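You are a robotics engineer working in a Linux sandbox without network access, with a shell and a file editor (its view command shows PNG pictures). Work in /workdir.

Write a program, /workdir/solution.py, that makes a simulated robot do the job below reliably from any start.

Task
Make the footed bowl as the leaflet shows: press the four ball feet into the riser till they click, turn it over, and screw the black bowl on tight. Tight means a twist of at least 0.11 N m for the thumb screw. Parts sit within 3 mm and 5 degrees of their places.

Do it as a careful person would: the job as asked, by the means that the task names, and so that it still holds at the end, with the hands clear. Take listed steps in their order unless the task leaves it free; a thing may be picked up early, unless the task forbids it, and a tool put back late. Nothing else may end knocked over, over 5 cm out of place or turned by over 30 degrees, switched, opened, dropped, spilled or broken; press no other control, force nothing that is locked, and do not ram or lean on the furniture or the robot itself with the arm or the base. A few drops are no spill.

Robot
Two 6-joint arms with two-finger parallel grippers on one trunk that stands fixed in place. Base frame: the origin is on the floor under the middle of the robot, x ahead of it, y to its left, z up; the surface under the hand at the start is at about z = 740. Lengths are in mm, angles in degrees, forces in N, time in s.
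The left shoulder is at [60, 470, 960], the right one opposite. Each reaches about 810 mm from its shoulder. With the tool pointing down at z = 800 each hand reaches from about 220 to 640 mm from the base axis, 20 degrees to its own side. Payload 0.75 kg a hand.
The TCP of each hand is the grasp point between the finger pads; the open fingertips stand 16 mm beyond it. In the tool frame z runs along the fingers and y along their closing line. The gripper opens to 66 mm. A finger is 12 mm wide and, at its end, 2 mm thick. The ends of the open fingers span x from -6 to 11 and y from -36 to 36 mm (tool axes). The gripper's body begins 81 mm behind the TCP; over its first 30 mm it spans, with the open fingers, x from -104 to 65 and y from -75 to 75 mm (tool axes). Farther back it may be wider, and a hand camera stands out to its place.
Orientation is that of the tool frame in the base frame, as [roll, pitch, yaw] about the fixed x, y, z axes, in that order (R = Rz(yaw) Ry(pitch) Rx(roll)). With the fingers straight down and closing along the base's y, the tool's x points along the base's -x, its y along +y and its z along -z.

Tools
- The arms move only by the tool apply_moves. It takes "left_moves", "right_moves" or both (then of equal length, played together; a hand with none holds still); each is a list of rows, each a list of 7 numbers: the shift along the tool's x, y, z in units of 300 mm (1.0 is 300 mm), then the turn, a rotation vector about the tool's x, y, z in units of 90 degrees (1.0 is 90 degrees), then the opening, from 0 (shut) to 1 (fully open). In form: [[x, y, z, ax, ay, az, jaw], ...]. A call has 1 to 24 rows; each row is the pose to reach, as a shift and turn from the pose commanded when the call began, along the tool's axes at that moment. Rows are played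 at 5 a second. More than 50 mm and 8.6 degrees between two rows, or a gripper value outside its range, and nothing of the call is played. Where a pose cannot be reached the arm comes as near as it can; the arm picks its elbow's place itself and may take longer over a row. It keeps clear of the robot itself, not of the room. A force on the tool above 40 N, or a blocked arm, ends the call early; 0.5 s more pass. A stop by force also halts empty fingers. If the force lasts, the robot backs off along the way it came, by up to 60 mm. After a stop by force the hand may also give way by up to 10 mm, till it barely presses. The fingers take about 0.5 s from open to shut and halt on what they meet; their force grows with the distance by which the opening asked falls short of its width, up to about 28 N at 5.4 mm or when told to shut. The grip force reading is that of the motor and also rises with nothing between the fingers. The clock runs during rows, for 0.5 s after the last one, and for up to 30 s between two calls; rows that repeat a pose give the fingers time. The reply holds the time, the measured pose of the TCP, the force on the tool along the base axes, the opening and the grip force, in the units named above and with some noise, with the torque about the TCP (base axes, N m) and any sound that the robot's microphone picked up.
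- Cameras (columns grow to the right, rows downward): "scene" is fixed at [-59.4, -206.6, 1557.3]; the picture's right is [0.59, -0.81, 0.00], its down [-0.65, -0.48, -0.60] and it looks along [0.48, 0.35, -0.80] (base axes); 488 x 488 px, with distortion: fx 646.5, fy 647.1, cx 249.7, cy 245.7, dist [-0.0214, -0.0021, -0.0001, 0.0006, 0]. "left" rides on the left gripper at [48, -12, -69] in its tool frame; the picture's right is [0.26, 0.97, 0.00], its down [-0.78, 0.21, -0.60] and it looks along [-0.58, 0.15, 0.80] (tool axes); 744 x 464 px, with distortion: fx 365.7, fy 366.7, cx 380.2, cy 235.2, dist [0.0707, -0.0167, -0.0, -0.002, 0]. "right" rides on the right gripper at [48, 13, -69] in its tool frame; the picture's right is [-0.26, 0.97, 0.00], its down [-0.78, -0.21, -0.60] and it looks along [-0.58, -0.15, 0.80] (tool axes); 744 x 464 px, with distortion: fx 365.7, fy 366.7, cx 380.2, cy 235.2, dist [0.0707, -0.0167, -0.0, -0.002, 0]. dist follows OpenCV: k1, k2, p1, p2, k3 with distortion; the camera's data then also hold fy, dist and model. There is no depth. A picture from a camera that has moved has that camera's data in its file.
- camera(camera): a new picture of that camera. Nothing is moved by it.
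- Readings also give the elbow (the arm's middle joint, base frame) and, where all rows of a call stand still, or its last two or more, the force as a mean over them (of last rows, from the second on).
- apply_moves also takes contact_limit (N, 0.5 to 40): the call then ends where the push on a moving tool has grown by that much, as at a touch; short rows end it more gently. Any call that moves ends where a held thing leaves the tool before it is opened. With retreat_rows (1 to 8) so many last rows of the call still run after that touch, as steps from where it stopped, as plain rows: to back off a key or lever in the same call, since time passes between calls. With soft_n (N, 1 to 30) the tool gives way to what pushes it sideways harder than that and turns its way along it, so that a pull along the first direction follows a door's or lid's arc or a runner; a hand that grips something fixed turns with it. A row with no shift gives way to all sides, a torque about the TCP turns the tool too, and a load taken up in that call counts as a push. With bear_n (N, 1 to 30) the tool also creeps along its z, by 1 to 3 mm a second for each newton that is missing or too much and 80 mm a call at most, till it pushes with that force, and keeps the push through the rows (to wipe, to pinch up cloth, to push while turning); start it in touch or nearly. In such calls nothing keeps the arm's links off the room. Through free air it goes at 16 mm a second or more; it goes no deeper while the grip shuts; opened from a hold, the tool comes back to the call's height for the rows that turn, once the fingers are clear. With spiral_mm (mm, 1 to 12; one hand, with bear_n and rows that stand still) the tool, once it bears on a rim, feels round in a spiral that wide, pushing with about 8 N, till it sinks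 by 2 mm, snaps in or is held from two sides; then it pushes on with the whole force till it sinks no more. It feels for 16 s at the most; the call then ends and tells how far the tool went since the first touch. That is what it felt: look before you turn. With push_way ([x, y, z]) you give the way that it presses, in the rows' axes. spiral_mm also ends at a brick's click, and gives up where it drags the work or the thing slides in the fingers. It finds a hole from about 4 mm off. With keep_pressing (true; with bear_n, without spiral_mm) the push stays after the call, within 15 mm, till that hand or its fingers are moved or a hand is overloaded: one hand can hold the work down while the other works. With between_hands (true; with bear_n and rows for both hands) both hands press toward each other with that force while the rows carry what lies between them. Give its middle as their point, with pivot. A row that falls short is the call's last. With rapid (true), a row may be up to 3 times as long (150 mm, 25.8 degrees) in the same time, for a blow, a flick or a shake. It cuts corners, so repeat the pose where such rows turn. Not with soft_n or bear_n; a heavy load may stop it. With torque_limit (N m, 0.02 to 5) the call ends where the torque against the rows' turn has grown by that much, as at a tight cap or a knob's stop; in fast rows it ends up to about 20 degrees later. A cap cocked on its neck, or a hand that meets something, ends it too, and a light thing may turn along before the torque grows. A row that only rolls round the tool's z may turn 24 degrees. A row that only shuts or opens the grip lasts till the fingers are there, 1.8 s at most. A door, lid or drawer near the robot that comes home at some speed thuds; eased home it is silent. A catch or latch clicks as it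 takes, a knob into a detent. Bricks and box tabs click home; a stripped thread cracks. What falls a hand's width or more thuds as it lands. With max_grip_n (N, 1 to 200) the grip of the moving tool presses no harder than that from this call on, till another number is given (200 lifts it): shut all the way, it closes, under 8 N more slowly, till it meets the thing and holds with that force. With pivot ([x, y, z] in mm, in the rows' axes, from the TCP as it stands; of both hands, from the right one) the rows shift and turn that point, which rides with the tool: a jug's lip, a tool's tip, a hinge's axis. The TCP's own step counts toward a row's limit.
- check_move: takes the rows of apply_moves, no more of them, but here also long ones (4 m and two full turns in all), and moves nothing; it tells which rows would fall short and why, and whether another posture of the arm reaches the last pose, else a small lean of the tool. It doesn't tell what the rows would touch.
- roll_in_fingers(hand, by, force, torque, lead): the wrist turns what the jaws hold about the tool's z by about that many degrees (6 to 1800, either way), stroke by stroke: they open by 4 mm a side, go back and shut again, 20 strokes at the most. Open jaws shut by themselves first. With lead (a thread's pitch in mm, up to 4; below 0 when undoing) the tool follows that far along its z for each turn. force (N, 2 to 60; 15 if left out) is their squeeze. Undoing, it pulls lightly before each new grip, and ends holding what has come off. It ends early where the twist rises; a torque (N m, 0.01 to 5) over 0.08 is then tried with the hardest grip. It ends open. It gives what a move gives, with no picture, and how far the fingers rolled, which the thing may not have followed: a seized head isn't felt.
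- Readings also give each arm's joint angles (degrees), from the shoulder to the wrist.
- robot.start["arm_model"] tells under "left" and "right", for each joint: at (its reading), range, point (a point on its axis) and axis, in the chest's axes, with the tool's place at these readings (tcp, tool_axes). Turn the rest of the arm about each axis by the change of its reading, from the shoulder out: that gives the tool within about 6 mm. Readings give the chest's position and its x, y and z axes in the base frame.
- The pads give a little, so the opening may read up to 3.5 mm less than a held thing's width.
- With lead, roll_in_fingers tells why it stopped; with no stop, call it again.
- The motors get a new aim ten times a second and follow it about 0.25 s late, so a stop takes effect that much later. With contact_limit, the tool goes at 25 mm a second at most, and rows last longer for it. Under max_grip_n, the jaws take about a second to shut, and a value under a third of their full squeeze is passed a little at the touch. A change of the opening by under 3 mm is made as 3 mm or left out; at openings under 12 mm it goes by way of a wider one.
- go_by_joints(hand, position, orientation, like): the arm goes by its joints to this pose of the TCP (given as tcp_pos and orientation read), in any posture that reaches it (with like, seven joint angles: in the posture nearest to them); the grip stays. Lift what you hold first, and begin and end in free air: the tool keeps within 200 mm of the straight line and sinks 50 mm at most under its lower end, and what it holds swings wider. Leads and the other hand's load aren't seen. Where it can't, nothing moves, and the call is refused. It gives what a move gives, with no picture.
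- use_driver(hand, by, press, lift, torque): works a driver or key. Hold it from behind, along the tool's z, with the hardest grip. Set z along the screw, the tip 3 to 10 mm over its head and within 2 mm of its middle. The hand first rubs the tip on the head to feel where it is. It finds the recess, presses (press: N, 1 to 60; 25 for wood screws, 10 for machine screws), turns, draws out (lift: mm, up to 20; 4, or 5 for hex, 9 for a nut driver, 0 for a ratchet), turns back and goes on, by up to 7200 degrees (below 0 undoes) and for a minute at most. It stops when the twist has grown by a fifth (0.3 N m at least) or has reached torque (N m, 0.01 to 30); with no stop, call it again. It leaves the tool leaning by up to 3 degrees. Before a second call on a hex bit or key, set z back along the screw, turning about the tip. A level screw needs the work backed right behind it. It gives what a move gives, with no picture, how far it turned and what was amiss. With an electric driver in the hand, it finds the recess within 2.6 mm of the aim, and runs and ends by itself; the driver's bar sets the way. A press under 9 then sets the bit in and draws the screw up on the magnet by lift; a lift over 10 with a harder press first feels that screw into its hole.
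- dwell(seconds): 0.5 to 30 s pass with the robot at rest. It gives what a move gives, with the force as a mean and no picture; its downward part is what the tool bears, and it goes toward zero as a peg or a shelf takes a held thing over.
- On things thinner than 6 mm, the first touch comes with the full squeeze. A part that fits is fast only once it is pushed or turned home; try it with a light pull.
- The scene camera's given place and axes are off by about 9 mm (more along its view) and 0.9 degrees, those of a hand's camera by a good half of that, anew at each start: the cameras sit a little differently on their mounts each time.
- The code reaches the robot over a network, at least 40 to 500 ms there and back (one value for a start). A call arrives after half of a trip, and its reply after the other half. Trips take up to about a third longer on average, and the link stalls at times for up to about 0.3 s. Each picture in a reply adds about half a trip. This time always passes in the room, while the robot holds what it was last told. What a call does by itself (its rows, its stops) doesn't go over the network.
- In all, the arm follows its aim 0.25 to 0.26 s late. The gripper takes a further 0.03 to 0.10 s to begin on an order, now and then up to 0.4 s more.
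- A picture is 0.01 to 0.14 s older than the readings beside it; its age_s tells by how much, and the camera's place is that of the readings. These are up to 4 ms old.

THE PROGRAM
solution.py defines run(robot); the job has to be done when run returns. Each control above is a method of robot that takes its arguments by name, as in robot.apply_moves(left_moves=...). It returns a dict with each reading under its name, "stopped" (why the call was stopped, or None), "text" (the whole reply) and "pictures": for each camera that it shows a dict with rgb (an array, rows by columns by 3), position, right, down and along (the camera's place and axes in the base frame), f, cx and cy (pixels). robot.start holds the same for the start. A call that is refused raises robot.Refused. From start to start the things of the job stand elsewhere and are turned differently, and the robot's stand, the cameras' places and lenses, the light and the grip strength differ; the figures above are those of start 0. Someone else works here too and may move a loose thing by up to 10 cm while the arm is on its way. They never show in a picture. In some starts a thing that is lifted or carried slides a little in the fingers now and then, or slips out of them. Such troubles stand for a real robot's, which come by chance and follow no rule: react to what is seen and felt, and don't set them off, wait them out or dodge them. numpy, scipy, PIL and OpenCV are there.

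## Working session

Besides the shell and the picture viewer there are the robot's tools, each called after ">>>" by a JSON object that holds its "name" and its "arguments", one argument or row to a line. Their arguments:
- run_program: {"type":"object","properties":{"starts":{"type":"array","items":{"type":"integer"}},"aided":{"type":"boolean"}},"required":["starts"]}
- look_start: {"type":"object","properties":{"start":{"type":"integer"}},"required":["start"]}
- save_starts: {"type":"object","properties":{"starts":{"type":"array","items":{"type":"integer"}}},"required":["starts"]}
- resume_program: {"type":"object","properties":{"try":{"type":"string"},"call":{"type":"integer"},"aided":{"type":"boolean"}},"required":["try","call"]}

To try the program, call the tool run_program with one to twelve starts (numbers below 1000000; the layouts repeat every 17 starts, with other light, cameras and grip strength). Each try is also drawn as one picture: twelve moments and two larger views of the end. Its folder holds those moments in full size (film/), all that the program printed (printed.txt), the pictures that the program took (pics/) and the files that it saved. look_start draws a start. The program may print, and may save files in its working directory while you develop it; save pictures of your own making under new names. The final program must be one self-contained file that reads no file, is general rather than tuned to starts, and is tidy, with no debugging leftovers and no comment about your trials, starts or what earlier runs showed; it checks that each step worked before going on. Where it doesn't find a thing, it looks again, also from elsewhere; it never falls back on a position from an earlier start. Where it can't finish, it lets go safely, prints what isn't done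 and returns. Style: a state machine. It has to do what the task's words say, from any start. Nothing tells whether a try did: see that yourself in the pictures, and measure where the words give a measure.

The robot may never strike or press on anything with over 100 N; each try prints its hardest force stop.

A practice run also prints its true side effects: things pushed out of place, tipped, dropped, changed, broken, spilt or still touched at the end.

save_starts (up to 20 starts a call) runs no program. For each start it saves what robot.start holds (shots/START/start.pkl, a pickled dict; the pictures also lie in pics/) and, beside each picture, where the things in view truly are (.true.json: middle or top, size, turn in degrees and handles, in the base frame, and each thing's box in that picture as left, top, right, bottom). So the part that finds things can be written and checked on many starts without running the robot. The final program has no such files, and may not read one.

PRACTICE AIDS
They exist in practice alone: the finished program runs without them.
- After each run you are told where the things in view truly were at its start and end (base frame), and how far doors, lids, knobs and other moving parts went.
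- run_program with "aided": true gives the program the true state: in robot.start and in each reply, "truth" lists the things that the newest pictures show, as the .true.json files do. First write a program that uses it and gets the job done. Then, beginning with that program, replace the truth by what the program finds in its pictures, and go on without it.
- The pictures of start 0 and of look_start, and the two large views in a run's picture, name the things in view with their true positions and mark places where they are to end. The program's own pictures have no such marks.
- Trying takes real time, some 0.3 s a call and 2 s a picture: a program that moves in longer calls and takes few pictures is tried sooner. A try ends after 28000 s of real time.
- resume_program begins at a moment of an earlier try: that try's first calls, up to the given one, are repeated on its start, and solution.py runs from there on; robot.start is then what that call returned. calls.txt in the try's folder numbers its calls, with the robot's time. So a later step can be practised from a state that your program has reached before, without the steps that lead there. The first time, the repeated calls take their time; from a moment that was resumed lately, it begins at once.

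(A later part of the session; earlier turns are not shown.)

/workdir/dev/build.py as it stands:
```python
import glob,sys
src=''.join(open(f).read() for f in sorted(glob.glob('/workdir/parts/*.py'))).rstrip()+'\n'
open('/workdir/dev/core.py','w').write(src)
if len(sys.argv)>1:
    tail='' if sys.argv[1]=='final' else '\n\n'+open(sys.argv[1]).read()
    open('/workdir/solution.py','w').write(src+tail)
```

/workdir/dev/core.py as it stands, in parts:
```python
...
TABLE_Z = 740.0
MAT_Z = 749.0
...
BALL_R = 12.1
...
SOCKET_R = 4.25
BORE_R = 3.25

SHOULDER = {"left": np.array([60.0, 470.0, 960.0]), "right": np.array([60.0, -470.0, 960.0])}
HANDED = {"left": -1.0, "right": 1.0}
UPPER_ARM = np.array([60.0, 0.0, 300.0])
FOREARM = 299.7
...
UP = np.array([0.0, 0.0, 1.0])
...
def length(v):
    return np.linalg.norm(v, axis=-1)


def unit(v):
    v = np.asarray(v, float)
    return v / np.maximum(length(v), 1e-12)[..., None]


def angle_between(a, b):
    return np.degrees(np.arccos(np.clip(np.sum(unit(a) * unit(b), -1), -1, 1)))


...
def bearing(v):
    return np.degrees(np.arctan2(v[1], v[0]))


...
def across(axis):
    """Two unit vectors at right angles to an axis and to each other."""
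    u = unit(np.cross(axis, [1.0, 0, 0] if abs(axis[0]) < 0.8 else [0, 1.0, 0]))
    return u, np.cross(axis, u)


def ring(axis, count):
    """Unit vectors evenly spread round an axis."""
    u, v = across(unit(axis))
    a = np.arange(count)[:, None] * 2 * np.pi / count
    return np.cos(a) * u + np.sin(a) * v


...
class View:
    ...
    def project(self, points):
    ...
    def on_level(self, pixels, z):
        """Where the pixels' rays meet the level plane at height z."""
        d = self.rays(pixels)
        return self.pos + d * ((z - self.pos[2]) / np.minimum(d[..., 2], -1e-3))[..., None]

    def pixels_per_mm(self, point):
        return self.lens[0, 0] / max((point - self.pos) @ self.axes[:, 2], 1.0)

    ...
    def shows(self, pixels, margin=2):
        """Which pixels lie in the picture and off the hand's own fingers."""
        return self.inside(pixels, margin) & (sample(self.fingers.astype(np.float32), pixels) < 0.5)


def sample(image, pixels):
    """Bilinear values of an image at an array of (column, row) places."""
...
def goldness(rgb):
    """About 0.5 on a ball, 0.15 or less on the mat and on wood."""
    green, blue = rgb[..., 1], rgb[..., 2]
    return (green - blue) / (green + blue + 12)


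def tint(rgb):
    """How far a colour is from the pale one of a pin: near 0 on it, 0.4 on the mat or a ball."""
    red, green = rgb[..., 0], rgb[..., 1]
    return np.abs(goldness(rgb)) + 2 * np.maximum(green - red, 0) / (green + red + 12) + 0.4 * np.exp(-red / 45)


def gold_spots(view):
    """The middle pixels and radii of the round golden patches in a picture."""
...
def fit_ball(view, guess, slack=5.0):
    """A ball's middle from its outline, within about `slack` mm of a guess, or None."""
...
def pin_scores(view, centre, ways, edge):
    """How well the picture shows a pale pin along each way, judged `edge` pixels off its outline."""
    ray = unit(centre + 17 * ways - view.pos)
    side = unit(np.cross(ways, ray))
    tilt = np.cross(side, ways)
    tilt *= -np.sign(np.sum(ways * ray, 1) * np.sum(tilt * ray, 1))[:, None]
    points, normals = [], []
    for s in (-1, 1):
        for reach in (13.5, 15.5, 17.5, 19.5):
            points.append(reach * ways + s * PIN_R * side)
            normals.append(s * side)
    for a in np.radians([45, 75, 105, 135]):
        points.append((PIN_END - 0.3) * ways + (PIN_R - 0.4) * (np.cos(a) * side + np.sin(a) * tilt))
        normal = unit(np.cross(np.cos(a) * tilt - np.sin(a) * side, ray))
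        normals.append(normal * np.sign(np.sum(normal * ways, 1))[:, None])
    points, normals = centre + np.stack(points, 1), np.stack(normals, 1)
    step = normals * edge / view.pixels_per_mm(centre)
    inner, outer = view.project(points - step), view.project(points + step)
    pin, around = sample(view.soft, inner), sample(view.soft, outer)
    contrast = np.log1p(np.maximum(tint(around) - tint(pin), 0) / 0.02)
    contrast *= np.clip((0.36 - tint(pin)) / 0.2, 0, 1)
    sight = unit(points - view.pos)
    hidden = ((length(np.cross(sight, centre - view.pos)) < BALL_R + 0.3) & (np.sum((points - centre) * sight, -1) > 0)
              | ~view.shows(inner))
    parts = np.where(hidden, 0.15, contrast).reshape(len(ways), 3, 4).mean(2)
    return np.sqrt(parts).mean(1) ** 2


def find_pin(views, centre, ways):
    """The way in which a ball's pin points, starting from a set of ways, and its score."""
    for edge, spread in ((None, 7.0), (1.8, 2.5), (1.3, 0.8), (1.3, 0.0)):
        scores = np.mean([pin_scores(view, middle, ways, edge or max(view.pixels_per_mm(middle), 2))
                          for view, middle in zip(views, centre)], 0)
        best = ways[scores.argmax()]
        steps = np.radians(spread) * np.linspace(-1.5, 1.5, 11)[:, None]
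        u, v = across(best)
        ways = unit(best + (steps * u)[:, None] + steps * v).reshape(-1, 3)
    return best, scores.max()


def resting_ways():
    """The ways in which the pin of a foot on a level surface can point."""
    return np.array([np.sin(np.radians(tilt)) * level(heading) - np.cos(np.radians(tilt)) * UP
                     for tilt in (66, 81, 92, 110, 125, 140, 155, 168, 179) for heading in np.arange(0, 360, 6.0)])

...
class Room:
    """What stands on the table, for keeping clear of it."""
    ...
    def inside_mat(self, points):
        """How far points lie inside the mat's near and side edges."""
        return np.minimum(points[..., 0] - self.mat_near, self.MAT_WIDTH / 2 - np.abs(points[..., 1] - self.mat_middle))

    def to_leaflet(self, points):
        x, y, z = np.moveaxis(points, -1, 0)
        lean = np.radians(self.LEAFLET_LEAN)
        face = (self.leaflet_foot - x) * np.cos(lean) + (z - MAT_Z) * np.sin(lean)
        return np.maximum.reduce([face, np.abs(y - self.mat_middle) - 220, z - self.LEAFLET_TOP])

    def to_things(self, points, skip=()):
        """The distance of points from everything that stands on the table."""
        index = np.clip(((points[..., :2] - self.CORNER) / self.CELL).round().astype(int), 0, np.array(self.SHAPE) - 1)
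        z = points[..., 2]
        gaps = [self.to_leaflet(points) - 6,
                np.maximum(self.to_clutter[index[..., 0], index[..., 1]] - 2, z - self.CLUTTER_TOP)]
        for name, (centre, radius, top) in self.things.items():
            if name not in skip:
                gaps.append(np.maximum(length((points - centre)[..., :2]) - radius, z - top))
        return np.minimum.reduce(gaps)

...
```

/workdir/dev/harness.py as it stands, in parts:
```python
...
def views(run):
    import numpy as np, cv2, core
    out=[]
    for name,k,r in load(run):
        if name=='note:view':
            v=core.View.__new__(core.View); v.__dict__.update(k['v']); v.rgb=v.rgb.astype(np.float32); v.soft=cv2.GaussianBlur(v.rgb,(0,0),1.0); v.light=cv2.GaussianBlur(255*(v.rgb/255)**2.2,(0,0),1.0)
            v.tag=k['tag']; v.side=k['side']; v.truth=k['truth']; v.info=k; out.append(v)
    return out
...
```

```bash
cd /workdir; python3 - <<'EOF'
s=open('parts/30_things.py').read()
s=s.replace("np.clip((0.36 - tint(pin)) / 0.2, 0, 1)","np.clip((0.3 - tint(pin)) / 0.15, 0, 1)")
a=s.index("def find_pin(views"); b=s.index("def resting_ways")
s=s[:a]+'''def find_pin(sights, ways):
    """The way in which a pin points, from (view, ball's middle) pairs and ways to start from, and its score."""
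    for edge, spread in ((None, 7.0), (1.8, 2.5), (1.3, 0.8), (1.3, 0.0)):
        scores = np.mean([np.sqrt(pin_scores(view, centre, ways, edge or max(view.pixels_per_mm(centre), 2)))
                          for view, centre in sights], 0) ** 2
        best = ways[scores.argmax()]
        steps = np.radians(spread) * np.linspace(-1.5, 1.5, 11)[:, None]
        u, v = across(best)
        ways = unit(best + (steps * u)[:, None] + steps * v).reshape(-1, 3)
    return best, scores.max()


'''+s[b:]
s+='''

def gold_things(views, room):
    """The middles of the golden things on the table, the best attested first; their heights tell them apart."""
    golds = [goldness(view.soft) for view in views]

    def support(point):
        votes = []
        for view, gold in zip(views, golds):
            spokes = ring(point - view.pos, 12)
            inner, outer = view.project(point + 8 * spokes), view.project(point + 19 * spokes)
            if view.shows(inner).all() and length(point - view.pos) < 520 and not room.hides(view.pos, point):
                votes.append(np.clip(sample(gold, inner) - sample(gold, outer), -0.1, 0.25).mean() - 0.1)
        return sum(votes)

    guesses = []
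    for view in views:
        for pixel, radius in gold_spots(view):
            on_mat = room.inside_mat(view.on_level(pixel, MAT_Z + BALL_R)) > 0
            for z in ((MAT_Z if on_mat else TABLE_Z) + BALL_R, SCREW_TOP - HEAD_H / 2):
                point = view.on_level(pixel, z)
                if 8 < radius / view.pixels_per_mm(point) < 19 and room.within_work(point):
                    guesses.append((support(point) - 0.03 * (z > 770), point))
    found = []
    for score, point in sorted(guesses, key=lambda guess: -guess[0]):
        if score > 0.06 and all(length((point - other)[:2]) > (20 if max(point[2], other[2]) < 770 else 28)
                                for other in found):
            found.append(point)
    return found
'''
open('parts/30_things.py','w').write(s)
s=open('parts/10_base.py').read()
s=s.replace("BORE_R = 3.25\n","BORE_R = 3.25\nHEAD_R = 13.0\nHEAD_H = 14.0\nSCREW_TOP = 787.0               # of its head, in its holder\n")
open('parts/10_base.py','w').write(s)
s=open('parts/50_room.py').read()
s=s.replace('''    def to_things(self''','''    def hides(self, eye, point):
        """Whether the leaflet stands between an eye and a point."""
        return self.to_leaflet(np.linspace(eye, point, 12)).min() < 0

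    def within_work(self, point):
        near = min(length((point - shoulder)[:2]) for shoulder in SHOULDER.values())
        return point[0] > 190 and abs(point[1]) < 520 and near < 720 and self.to_leaflet(point) > 5

    def floor(self, point):
        return MAT_Z if self.inside_mat(point) > 0 else TABLE_Z

    def to_things(self''')
open('parts/50_room.py','w').write(s)
EOF
python3 dev/build.py; cd dev; cat > v5.py <<'EOF'
from harness import *
import numpy as np, cv2, time, sys
from core import *
np.set_printoptions(precision=0,suppress=True,linewidth=170)
runs=('009_start2','009_start4','009_start7','009_start8','009_start10','009_start13')
for run in runs:
    vs=views(run); T={}
    for v in vs:
        for t in v.truth:
            if t['name'] in('ball foot','thumb screw','bowl project board'): T[tuple(t['centre'])]=t
    b=[t for t in T.values() if 'board' in t['name']][0]['centre']
    room=Room(); room.mat_near=b[0]-280; room.mat_middle=b[1]; room.leaflet_foot=b[0]+85
    for side in ('left','right'):
        S=[v for v in vs if v.side==side and v.tag in('survey',)]; t0=time.time()
        f=gold_things(S,room)
        print(run[9:],side[0],' '.join('%s%s'%(p,'ok' if min(length((p-c)[:2])+1e3*((t['name']=='thumb screw')!=(p[2]>770)) for c,t in T.items())<25 else 'BAD') for p in f),'%.1fs'%(time.time()-t0))
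    C=[v for v in vs if v.tag=='ball foot']
    for a,b in zip(C[::2],C[1::2]):
        t=a.info['target']; c=np.array(t['centre'],float); z=761.1 if c[2]>758 else 752.1; sights=[]
        for v in (a,b):
            g=min((v.on_level(p,z) for p,r in gold_spots(v)),key=lambda s:length(s-c)); sights.append((v,fit_ball(v,g)))
        w,sc=find_pin(sights,resting_ways()); print('   tilt %.0f/%d h %.0f sc %.1f %s d%.0f'%(angle_between(w,-UP),t['tilt'],bearing(w),sc,'T' if z<760 else '',angle_between(a.pos-c,b.pos-c)),end='')
    print()
EOF
python3 v5.py
```

```text
2 l [521. 168. 761.]ok [ 525. -139.  761.]BAD [ 514. -109.  780.]ok 0.1s
2 r [ 528. -128.  780.]ok [ 348. -139.  761.]ok [ 584. -262.  752.]ok [ 432. -256.  752.]ok 0.1s
   tilt 86/81 h 118 sc 1.4  d30   tilt 83/81 h -53 sc 2.3  d19   tilt 66/66 h -5 sc 0.4 T d30   tilt 67/66 h -113 sc 0.6 T d50
4 l [571. 172. 761.]ok [579.  83. 761.]ok [532. -24. 780.]ok [ 510. -120.  752.]ok 0.1s
4 r [ 486. -117.  752.]ok [510. -25. 780.]ok [557.  -5. 761.]ok [557.  90. 761.]ok 0.1s
   tilt 167/66 h 166 sc 0.6 T d1   tilt 68/66 h -142 sc 2.1  d2   tilt 88/81 h 20 sc 2.1  d10   tilt 82/81 h -169 sc 2.1  d20
7 l [478. 188. 761.]ok [295. 251. 761.]ok 0.1s
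7 r [210. -38. 761.]BAD 0.1s
   tilt 84/81 h -25 sc 1.9  d50   tilt 178/180 h -110 sc 2.5 T d1   tilt 81/81 h 167 sc 2.3  d31   tilt 82/81 h 101 sc 1.6  d33
8 l [547. 197. 761.]ok [329. 184. 761.]ok [571. -93. 761.]ok [484. -39. 780.]ok 0.1s
8 r [484. -47. 780.]ok [569. -99. 761.]ok 0.1s
   tilt 80/81 h 59 sc 2.2  d32   tilt 84/81 h 13 sc 1.9  d45   tilt 82/81 h -69 sc 1.8  d45   tilt 62/180 h 69 sc 0.8 T d30
10 l [403.  11. 761.]ok [261.  56. 761.]ok [415. -36. 780.]ok 0.1s
10 r [421.  13. 761.]ok [ 349. -143.  752.]ok [361. -46. 761.]ok [433. -39. 780.]ok [275.  61. 761.]ok 0.1s
   tilt 82/81 h -109 sc 1.3  d32   tilt 86/81 h 2 sc 2.6  d25   tilt 86/81 h 90 sc 2.3  d9   tilt 145/140 h -152 sc 0.6 T d15
13 l [536.  29. 761.]ok [557. -82. 761.]ok [ 492. -154.  780.]ok 0.1s
13 r [ 459. -259.  752.]ok [ 484. -163.  780.]ok [548. -86. 761.]ok [529.  27. 761.]ok [308. -23. 761.]ok 0.1s
   tilt 82/81 h -94 sc 1.8  d60   tilt 84/81 h 176 sc 2.1  d0   tilt 86/89 h 44 sc 1.0 T d32   tilt 83/81 h -31 sc 1.7  d48
```

```bash
cd /workdir && ls -la . parts dev runs | head -120 && cat dev/build.py && wc -l parts/*
```

```text
.:
total 88
drwxr-xr-x  9 agent agent  4096 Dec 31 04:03 .
drwxr-xr-x 22 root  root   4096 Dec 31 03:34 ..
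drwxr-xr-x  3 agent agent  4096 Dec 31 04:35 dev
drwxr-xr-x  2 agent agent  4096 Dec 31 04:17 parts
drwxr-xr-x  2 agent agent  4096 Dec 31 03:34 pics
drwxr-xr-x 24 agent agent  4096 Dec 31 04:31 runs
drwxr-xr-x 19 agent agent  4096 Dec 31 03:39 shots
-rw-r--r--  1 agent agent 53059 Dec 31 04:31 solution.py
drwxr-xr-x  3 agent agent  4096 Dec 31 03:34 start0
drwxr-xr-x  2 agent agent  4096 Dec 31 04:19 tmp

dev:
total 148
drwxr-xr-x 3 agent agent  4096 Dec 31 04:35 .
drwxr-xr-x 9 agent agent  4096 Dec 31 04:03 ..
drwxr-xr-x 2 agent agent  4096 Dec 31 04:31 __pycache__
-rw-r--r-- 1 agent agent   298 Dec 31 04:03 build.py
-rw-r--r-- 1 agent agent  1404 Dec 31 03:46 cam.py
-rw-r--r-- 1 agent agent  2599 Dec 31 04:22 common.py
-rw-r--r-- 1 agent agent 47416 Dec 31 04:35 core.py
-rw-r--r-- 1 agent agent  1974 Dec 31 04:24 f1.py
-rw-r--r-- 1 agent agent  1118 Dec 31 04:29 f2.py
-rw-r--r-- 1 agent agent  1896 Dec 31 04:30 f3.py
-rw-r--r-- 1 agent agent   935 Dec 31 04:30 f4.py
-rw-r--r-- 1 agent agent  4560 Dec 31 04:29 harness.py
-rw-r--r-- 1 agent agent  2405 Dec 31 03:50 kin.py
-rw-r--r-- 1 agent agent   609 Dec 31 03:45 mont.py
-rw-r--r-- 1 agent agent  2698 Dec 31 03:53 rig.py
-rw-r--r-- 1 agent agent  2888 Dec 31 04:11 t1.py
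-rw-r--r-- 1 agent agent  5074 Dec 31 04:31 t2.py
-rw-r--r-- 1 agent agent  1030 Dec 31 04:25 t3.py
-rw-r--r-- 1 agent agent  3244 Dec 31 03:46 truecam.py
-rw-r--r-- 1 agent agent  1246 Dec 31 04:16 v1.py
-rw-r--r-- 1 agent agent  1434 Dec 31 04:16 v2.py
-rw-r--r-- 1 agent agent  1137 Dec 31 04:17 v3.py
-rw-r--r-- 1 agent agent  1549 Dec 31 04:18 v4.py
-rw-r--r-- 1 agent agent  1449 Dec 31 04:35 v5.py

parts:
total 64
drwxr-xr-x 2 agent agent  4096 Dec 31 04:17 .
drwxr-xr-x 9 agent agent  4096 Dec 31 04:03 ..
-rw-r--r-- 1 agent agent  5966 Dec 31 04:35 10_base.py
-rw-r--r-- 1 agent agent 10541 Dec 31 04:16 20_view.py
-rw-r--r-- 1 agent agent  6740 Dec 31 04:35 30_things.py
-rw-r--r-- 1 agent agent  4039 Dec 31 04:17 32_riser.py
-rw-r--r-- 1 agent agent 11772 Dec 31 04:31 40_arm.py
-rw-r--r-- 1 agent agent  8358 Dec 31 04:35 50_room.py

runs:
total 96
drwxr-xr-x 24 agent agent 4096 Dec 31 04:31 .
drwxr-xr-x  9 agent agent 4096 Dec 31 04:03 ..
drwxr-xr-x  3 agent agent 4096 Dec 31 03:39 002_start1
drwxr-xr-x  4 agent agent 4096 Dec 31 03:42 003_start0
drwxr-xr-x  4 agent agent 4096 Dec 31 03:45 004_start0
drwxr-xr-x  4 agent agent 4096 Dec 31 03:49 005_start1
drwxr-xr-x  4 agent agent 4096 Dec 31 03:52 006_start0
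drwxr-xr-x  4 agent agent 4096 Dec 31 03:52 006_start11
drwxr-xr-x  4 agent agent 4096 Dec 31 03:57 007_start0
drwxr-xr-x  4 agent agent 4096 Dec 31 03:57 007_start11
drwxr-xr-x  4 agent agent 4096 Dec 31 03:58 007_start26
drwxr-xr-x  4 agent agent 4096 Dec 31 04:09 008_start0
drwxr-xr-x  4 agent agent 4096 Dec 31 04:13 009_start10
drwxr-xr-x  4 agent agent 4096 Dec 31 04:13 009_start13
drwxr-xr-x  4 agent agent 4096 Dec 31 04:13 009_start2
drwxr-xr-x  4 agent agent 4096 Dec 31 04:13 009_start4
drwxr-xr-x  4 agent agent 4096 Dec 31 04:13 009_start7
drwxr-xr-x  4 agent agent 4096 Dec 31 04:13 009_start8
drwxr-xr-x  4 agent agent 4096 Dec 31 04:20 010_start0
drwxr-xr-x  4 agent agent 4096 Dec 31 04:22 011_start0
drwxr-xr-x  4 agent agent 4096 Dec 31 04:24 012_start0
drwxr-xr-x  4 agent agent 4096 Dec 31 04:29 013_start0
drwxr-xr-x  4 agent agent 4096 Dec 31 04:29 013_start17
drwxr-xr-x  4 agent agent 4096 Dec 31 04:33 014_start0
import glob,sys
src=''.join(open(f).read() for f in sorted(glob.glob('/workdir/parts/*.py'))).rstrip()+'\n'
open('/workdir/dev/core.py','w').write(src)
if len(sys.argv)>1:
    tail='' if sys.argv[1]=='final' else '\n\n'+open(sys.argv[1]).read()
    open('/workdir/solution.py','w').write(src+tail)
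  179 parts/10_base.py
  220 parts/20_view.py
  131 parts/30_things.py
   83 parts/32_riser.py
  242 parts/40_arm.py
  166 parts/50_room.py
 1021 total
```

```bash
cd /workdir && cat parts/10_base.py parts/20_view.py
```

```text
"""Build the footed bowl: feet into the riser, riser turned over, bowl screwed on.

Lengths are in mm and angles in degrees.  The hand cameras are calibrated on the
grid of the cutting mat and on the fingertips while the job runs, and every
grasp and fit is aimed by a fresh picture.
"""
from dataclasses import dataclass

import cv2
import numpy as np
from scipy import ndimage
from scipy.optimize import least_squares
from scipy.spatial.transform import Rotation

# ---------------------------------------------------------------- dimensions

TABLE_Z = 740.0
MAT_Z = 749.0
GRID_PITCH = 20.0
BALL_R = 12.1
PIN_R = 4.0
PIN_END = 21.7                  # from the ball's middle to the end of its pin
RISER_R = 55.0
RISER_H = 18.0
RISER_CHAMFER = 1.0
SOCKET_RING = 38.0
SOCKET_R = 4.25
BORE_R = 3.25
HEAD_R = 13.0
HEAD_H = 14.0
SCREW_TOP = 787.0               # of its head, in its holder

SHOULDER = {"left": np.array([60.0, 470.0, 960.0]), "right": np.array([60.0, -470.0, 960.0])}
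HANDED = {"left": -1.0, "right": 1.0}
UPPER_ARM = np.array([60.0, 0.0, 300.0])
FOREARM = 299.7
HAND = 199.7
JOINT_LOW = np.array([-170.0, -100.0, 32.0, -170.0, -100.0, -170.0])
JOINT_HIGH = np.array([170.0, 66.0, 172.0, 170.0, 121.0, 170.0])
FULL_OPEN = 66.0
UP = np.array([0.0, 0.0, 1.0])


class Setback(Exception):
    """A step did not work; it may be tried again."""


# ------------------------------------------------------------------ geometry

def rot_x(angle):
    c, s = np.cos(np.radians(angle)), np.sin(np.radians(angle))
    return np.array([[1, 0, 0], [0, c, -s], [0, s, c]])


def rot_y(angle):
    c, s = np.cos(np.radians(angle)), np.sin(np.radians(angle))
    return np.array([[c, 0, s], [0, 1, 0], [-s, 0, c]])


def rot_z(angle):
    c, s = np.cos(np.radians(angle)), np.sin(np.radians(angle))
    return np.array([[c, -s, 0], [s, c, 0], [0, 0, 1]])


def turn(vector):
    """The rotation matrix of a rotation vector."""
    return cv2.Rodrigues(np.radians(np.asarray(vector, float)))[0]


def turn_of(matrix):
    """The rotation vector of a rotation matrix."""
    return Rotation.from_matrix(matrix).as_rotvec(degrees=True)


def length(v):
    return np.linalg.norm(v, axis=-1)


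def unit(v):
    v = np.asarray(v, float)
    return v / np.maximum(length(v), 1e-12)[..., None]


def angle_between(a, b):
    return np.degrees(np.arccos(np.clip(np.sum(unit(a) * unit(b), -1), -1, 1)))


def swing(a, b):
    """The smallest rotation that takes direction a to direction b."""
    return turn(unit(np.cross(a, b)) * angle_between(a, b))


def bearing(v):
    return np.degrees(np.arctan2(v[1], v[0]))


def level(heading):
    """The level unit vector(s) with that heading."""
    a = np.radians(heading)
    return np.stack([np.cos(a), np.sin(a), np.zeros_like(a)], -1)


def at_height(point, z):
    return np.array([point[0], point[1], z], float)


def across(axis):
    """Two unit vectors at right angles to an axis and to each other."""
    u = unit(np.cross(axis, [1.0, 0, 0] if abs(axis[0]) < 0.8 else [0, 1.0, 0]))
    return u, np.cross(axis, u)


def ring(axis, count):
    """Unit vectors evenly spread round an axis."""
    u, v = across(unit(axis))
    a = np.arange(count)[:, None] * 2 * np.pi / count
    return np.cos(a) * u + np.sin(a) * v


def tool_axes(heading, lean=0.0, roll=0.0):
    """Fingers down, leaning toward the heading; with no roll the camera is on the low side."""
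    return rot_z(heading) @ rot_y(180 - lean) @ rot_z(roll)


# ---------------------------------------------------------------- kinematics

def linkage(side, q):
    """TCP, tool axes, elbow and wrist for six joint angles."""
    s = HANDED[side]
    waist = rot_z(s * q[0])
    elbow = SHOULDER[side] + waist @ rot_y(q[1]) @ UPPER_ARM
    fore = waist @ rot_y(q[1] + q[2] - 90)
    wrist = elbow + FOREARM * fore[:, 0]
    axes = fore @ rot_x(s * q[3]) @ rot_y(q[4]) @ rot_x(s * q[5]) @ rot_y(90)
    return wrist + HAND * axes[:, 2], axes, elbow, wrist


def jacobian(side, q):
    """Shift (mm) and turn (degrees) of the TCP for a degree of each joint."""
    s = HANDED[side]
    tcp, axes, elbow, wrist = linkage(side, q)
    waist = rot_z(s * q[0])
    fore = waist @ rot_y(q[1] + q[2] - 90) @ rot_x(s * q[3])
    hinges = np.array([s * UP, waist[:, 1], waist[:, 1], s * fore[:, 0], fore[:, 1], s * axes[:, 2]])
    points = np.array([SHOULDER[side], SHOULDER[side], elbow, wrist, wrist, wrist])
    return np.vstack([np.radians(np.cross(hinges, tcp - points).T), hinges.T])


def postures(side, tcp, axes):
    """The elbow-up joint angles, wrist bent either way, that reach a pose."""
    s = HANDED[side]
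    wrist = tcp - HAND * axes[:, 2] - SHOULDER[side]
    upper, span = length(UPPER_ARM), length(wrist)
    if not 60 < span < upper + FOREARM:
        return []
    offset = np.degrees(np.arctan2(UPPER_ARM[0], UPPER_ARM[2]))
    lift = np.arccos((upper ** 2 + span ** 2 - FOREARM ** 2) / (2 * upper * span))
    fold = np.arccos((upper ** 2 + FOREARM ** 2 - span ** 2) / (2 * upper * FOREARM))
    heading = bearing(wrist)
    q2 = np.degrees(np.arctan2(length(wrist[:2]), wrist[2]) - lift) - offset
    q3 = 180 - np.degrees(fold) + offset
    m = (rot_z(heading) @ rot_y(q2 + q3 - 90)).T @ axes @ rot_y(-90)
    return [np.array([s * heading, q2, q3,
                      s * np.degrees(np.arctan2(b * m[1, 0], -b * m[2, 0])),
                      b * np.degrees(np.arccos(np.clip(m[0, 0], -1, 1))),
                      s * np.degrees(np.arctan2(b * m[0, 1], b * m[0, 2]))]) for b in (1, -1)]


def joints_at(side, tcp, axes, near):
    """The joint angles of a pose that lies close to that of the angles `near`."""
    weight = np.array([1, 1, 1, 3, 3, 3.0])
    q = np.array(near, float)
    for _ in range(3):
        p, r = linkage(side, q)[:2]
        miss = np.r_[tcp - p, turn_of(axes @ r.T)] * weight
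        j = jacobian(side, q) * weight[:, None]
        q += np.linalg.solve(j.T @ j + 0.01 * np.eye(6), j.T @ miss)
    return q


# ------------------------------------------------------------------ pictures

class View:
    """A picture together with the place and the lens of its camera."""

    def __init__(self, picture):
        self.rgb = np.asarray(picture["rgb"], np.float32)
        self.pos = np.array(picture["position"], float)
        u, _, vt = np.linalg.svd(np.array([picture["right"], picture["down"], picture["along"]], float).T)
        self.axes = u @ vt
        self.lens = np.array([[picture["f"], 0, picture["cx"]],
                              [0, picture.get("fy", picture["f"]), picture["cy"]], [0, 0, 1.0]])
        self.dist = np.array(picture.get("dist", np.zeros(5)), float)
        self.soft = cv2.GaussianBlur(self.rgb, (0, 0), 1.0)
        self.light = cv2.GaussianBlur(255 * (self.rgb / 255) ** 2.2, (0, 0), 1.0)
        self.fingers = np.zeros(self.rgb.shape[:2], bool)

    def project(self, points):
        c = (np.asarray(points, float) - self.pos) @ self.axes
        depth = np.maximum(c[..., 2], 1e-3)
        x, y = np.clip(c[..., 0] / depth, -1.7, 1.7), np.clip(c[..., 1] / depth, -1.7, 1.7)
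        r = x * x + y * y
        k1, k2, p1, p2, k3 = self.dist
        gain = 1 + r * (k1 + r * (k2 + r * k3))
        u = x * gain + 2 * p1 * x * y + p2 * (r + 2 * x * x)
        v = y * gain + p1 * (r + 2 * y * y) + 2 * p2 * x * y
        return np.stack([self.lens[0, 0] * u + self.lens[0, 2], self.lens[1, 1] * v + self.lens[1, 2]], -1)

    def rays(self, pixels):
        pixels = np.asarray(pixels, float)
        flat = cv2.undistortPoints(pixels.reshape(-1, 1, 2), self.lens, self.dist).reshape(pixels.shape)
        return unit(np.concatenate([flat, np.ones_like(flat[..., :1])], -1)) @ self.axes.T

    def on_level(self, pixels, z):
        """Where the pixels' rays meet the level plane at height z."""
        d = self.rays(pixels)
        return self.pos + d * ((z - self.pos[2]) / np.minimum(d[..., 2], -1e-3))[..., None]

    def pixels_per_mm(self, point):
        return self.lens[0, 0] / max((point - self.pos) @ self.axes[:, 2], 1.0)

    def inside(self, pixels, margin=2):
        h, w = self.rgb.shape[:2]
        u, v = pixels[..., 0], pixels[..., 1]
        return (u >= margin) & (u <= w - 1 - margin) & (v >= margin) & (v <= h - 1 - margin)

    def shows(self, pixels, margin=2):
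        """Which pixels lie in the picture and off the hand's own fingers."""
        return self.inside(pixels, margin) & (sample(self.fingers.astype(np.float32), pixels) < 0.5)


def sample(image, pixels):
    """Bilinear values of an image at an array of (column, row) places."""
    flat = np.asarray(pixels, float).reshape(-1, 2)
    planes = image[..., None] if image.ndim == 2 else image
    values = [ndimage.map_coordinates(planes[..., k], flat[:, ::-1].T, order=1, mode="nearest")
              for k in range(planes.shape[2])]
    return np.stack(values, -1).reshape(np.shape(pixels)[:-1] + image.shape[2:])


def seek_edges(image, pixels, normals, reach):
    """Along each normal, the steepest rise of a grey image or change of a colour one, and its size."""
    steps = np.arange(-reach - 0.5, reach + 0.6, 0.5)
    profile = sample(image, pixels[:, None] + steps[:, None] * normals[:, None])
    slope = profile[:, 2:] - profile[:, :-2]
    if image.ndim == 3:
        slope = length(slope)
    best = np.clip(slope.argmax(1), 1, slope.shape[1] - 2)
    rows = np.arange(len(best))
    a, b, c = (slope[rows, best + k] for k in (-1, 0, 1))
    shift = steps[best + 1] + 0.25 * np.clip((a - c) / np.minimum(a - 2 * b + c, -1e-6), -2, 2)
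    return pixels + shift[:, None] * normals, np.where(b >= np.maximum(a, c), b, 0.0)


def mat_mask(view):
    red, green, blue = np.moveaxis(cv2.GaussianBlur(view.rgb, (0, 0), 2.0), -1, 0)
    return (green > 1.1 * red) & (green > 45) & (green > blue) & (blue > 0.65 * green)


# ------------------------------------------------------------ the mat's grid

def grid_lines(view):
    """Points on the mat's pale lines: their rays, the normals of the lines' planes, weights."""
    grey = np.log(view.rgb.mean(2) + 5)
    gx, gy, xx, xy, yy = (ndimage.gaussian_filter(grey, 1.6, order=o)
                          for o in ((0, 1), (1, 0), (0, 2), (1, 1), (2, 0)))
    mat = ndimage.binary_erosion(mat_mask(view) & ~view.fingers, iterations=6)
    if mat.sum() < 3000:
        return None
    spread = np.hypot((xx - yy) / 2, xy)
    ridge, along = spread - (xx + yy) / 2, spread + (xx + yy) / 2
    tilt = 0.5 * np.arctan2(2 * xy, xx - yy) + np.pi / 2
    nx, ny = np.cos(tilt), np.sin(tilt)
    off = (gx * nx + gy * ny) / np.maximum(ridge, 1e-9)
    floor = max(0.0015, 3.5 * np.median(np.abs(xx[mat])))
    rows, cols = np.nonzero(mat & (ridge > floor) & (np.abs(along) < 0.45 * ridge) & (np.abs(off) < 0.6))
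    if len(rows) < 150:
        return None
    keep = slice(None, None, len(rows) // 3000 + 1)
    at = rows[keep], cols[keep]
    pixels = np.c_[at[1] + off[at] * nx[at], at[0] + off[at] * ny[at]]
    rays = view.rays(pixels)
    planes = unit(np.cross(rays, view.rays(pixels + np.c_[-ny[at], nx[at]])))
    weight = np.minimum(ridge[at], np.percentile(ridge[at], 70))
    steep = rays[:, 2] < -0.3
    if steep.sum() < 150:
        return None
    return rays[steep] @ view.axes, planes[steep] @ view.axes, weight[steep] / weight[steep].mean()


def grid_heading(view, lines):
    """The heading of the mat's lines, within 45 degrees of straight ahead."""
    _, planes, weight = lines
    normal = planes @ view.axes.T
    return np.degrees(np.angle(np.sum(weight * np.exp(4j * np.arctan2(-normal[:, 0], normal[:, 1]))))) / 4


def fit_grid(lines, pos, axes, spread):
    """Correct a camera's pose in the grid's frame, given with its covariance.

    Returns the correction (shift, turn) and the covariance left, or None.
    """
    rays, planes, weight = lines
    prior = np.linalg.inv(spread)
    twist = np.zeros(3)
    for scale in (0.15, 0.1, 0.07, 0.05, 0.04, 0.04):
        normal = planes @ (turn(twist) @ axes).T
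        runs = (np.abs(normal[:, 1]) < np.abs(normal[:, 0])).astype(int)
        miss = normal[np.arange(len(runs)), runs]
        j = np.radians(np.cross(normal, np.eye(3)[runs]))
        w = weight / (1 + (miss / scale) ** 2) ** 2 / 0.15 ** 2
        hold = np.linalg.inv(spread[3:, 3:])
        twist -= np.linalg.solve(j.T @ (j * w[:, None]) + hold, j.T @ (w * miss) + hold @ twist)
    straight = np.abs(miss) < 0.15
    if straight.sum() < 120:
        return None
    rays, weight, fixed = rays[straight], weight[straight], 1 - runs[straight]
    rows = np.arange(len(rays))

    d = rays @ (turn(twist) @ axes).T
    slope = d[rows, fixed] / -d[:, 2]
    band = 3 * np.sqrt(spread[2, 2]) + 1
    heights = pos[2] + np.arange(-band, band, 0.25)
    waves = weight * np.exp(2j * np.pi * (pos[fixed] + heights[:, None] * slope) / GRID_PITCH)
    sums = np.stack([waves[:, fixed == k].sum(1) for k in (0, 1)], 1)
    best = np.abs(sums).sum(1).argmax()
    if np.abs(sums[best]).sum() < 0.45 * weight.sum():
        return None
    x = np.r_[-np.angle(sums[best]) * GRID_PITCH / (2 * np.pi), heights[best] - pos[2], twist]

    for scale in (4, 3, 2, 1.5, 1, 1, 0.8, 0.8):
        d = rays @ (turn(x[3:]) @ axes).T
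        height = pos[2] + x[2]
        slope = d[rows, fixed] / -d[:, 2]
        miss = (pos[fixed] + x[fixed] + height * slope + GRID_PITCH / 2) % GRID_PITCH - GRID_PITCH / 2
        pull = height * (np.eye(3)[fixed] + slope[:, None] * UP) / -d[:, 2:]
        pixel = length(pull) / 366
        j = np.c_[fixed == 0, fixed == 1, slope, np.radians(np.cross(d, pull))] / pixel[:, None]
        miss = miss / pixel
        w = weight / (1 + (miss / scale) ** 2) ** 2 / 3.0 ** 2
        known = j.T @ (j * w[:, None]) + prior
        x -= np.linalg.solve(known, j.T @ (w * miss) + prior @ x)
    if np.average(np.abs(miss) < 1.2, weights=weight) < 0.5 or x @ prior @ x > 80:
        return None
    return x, np.linalg.inv(known)


# ---------------------------------------------------------------- fingertips

def fingertip_edges(width):
    """Points on the outline of both fingertips as the hand camera sees it, and the outline's way."""
    points, ways = [], []
    for s in (-1, 1):
        corner = np.array([-1.2, s * width / 2, 16])
        for run, steps, sense in (([10, 0, 0], np.linspace(0.15, 0.8, 8), -s),
                                  ([-7.95, s * 2.2, -22], np.linspace(0.06, 0.8, 10), s)):
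            points.append(corner + np.outer(steps, run))
            ways.append(np.tile(sense * unit(run), (len(steps), 1)))
    return np.vstack(points), np.vstack(ways)


def fit_fingertips(view, tcp, axes, width):
    """How far the camera sits from its assumed place on the hand (tool axes), or None."""
    points, ways = fingertip_edges(width)

    def outline(shift):
        return view.project(tcp + (points - shift[..., None, :]) @ axes.T)

    way = unit(view.project(tcp + (points + ways) @ axes.T) - outline(np.zeros(3)))
    normals = np.c_[-way[:, 1], way[:, 0]]
    bright = view.soft.max(2)
    side, deep = np.arange(-10, 10.1, 1.25), np.arange(-20, 20.1, 2.0)
    shifts = np.stack(np.meshgrid(side, side, deep), -1).reshape(-1, 3) @ (axes.T @ view.axes).T
    pixels, grey = outline(shifts), np.log(bright + 10)
    contrast = np.clip(sample(grey, pixels + 4 * normals) - sample(grey, pixels - 4 * normals), -0.7, 0.7)
    shift = shifts[contrast.mean(1).argmax()]
    for reach in (7, 4, 3):
        edges, size = seek_edges(bright, outline(shift), normals, reach)
        fit = least_squares(lambda s: np.sum((outline(s) - edges) * normals, 1) * (size > 6),
                            shift, loss="cauchy", f_scale=0.7)
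        shift = fit.x
    agree = ((np.abs(fit.fun) < 1.2) & (size > 6)).reshape(2, -1).mean(1)
    return shift if agree.min() > 0.8 else None


FINGER_SHAPE = np.array([[9.3, -0.3, 16.5], [-1.8, -0.3, 16.5], [9.3, 2, 16.5], [-10, 1.7, -6], [19, 14, -22],
                         [-24, 5, -42], [27, 3, -45], [26, 22, -42]])
KNUCKLE_SHAPE = np.array([[x, y, z] for x, z in ((30, -42), (30, -62), (-24, -42)) for y in (0, 28)])


def finger_mask(view, tcp, axes, width):
    """The pixels that the hand's own fingers cover."""
    mask = np.zeros(view.rgb.shape[:2], np.uint8)
    for s in (-1, 1):
        for shape in (FINGER_SHAPE, KNUCKLE_SHAPE):
            corners = view.project(tcp + ((shape + [0, width / 2, 0]) * [1, s, 1]) @ axes.T)
            cv2.fillConvexPoly(mask, cv2.convexHull(corners.astype(np.int32)), 1)
    return mask.astype(bool)
```

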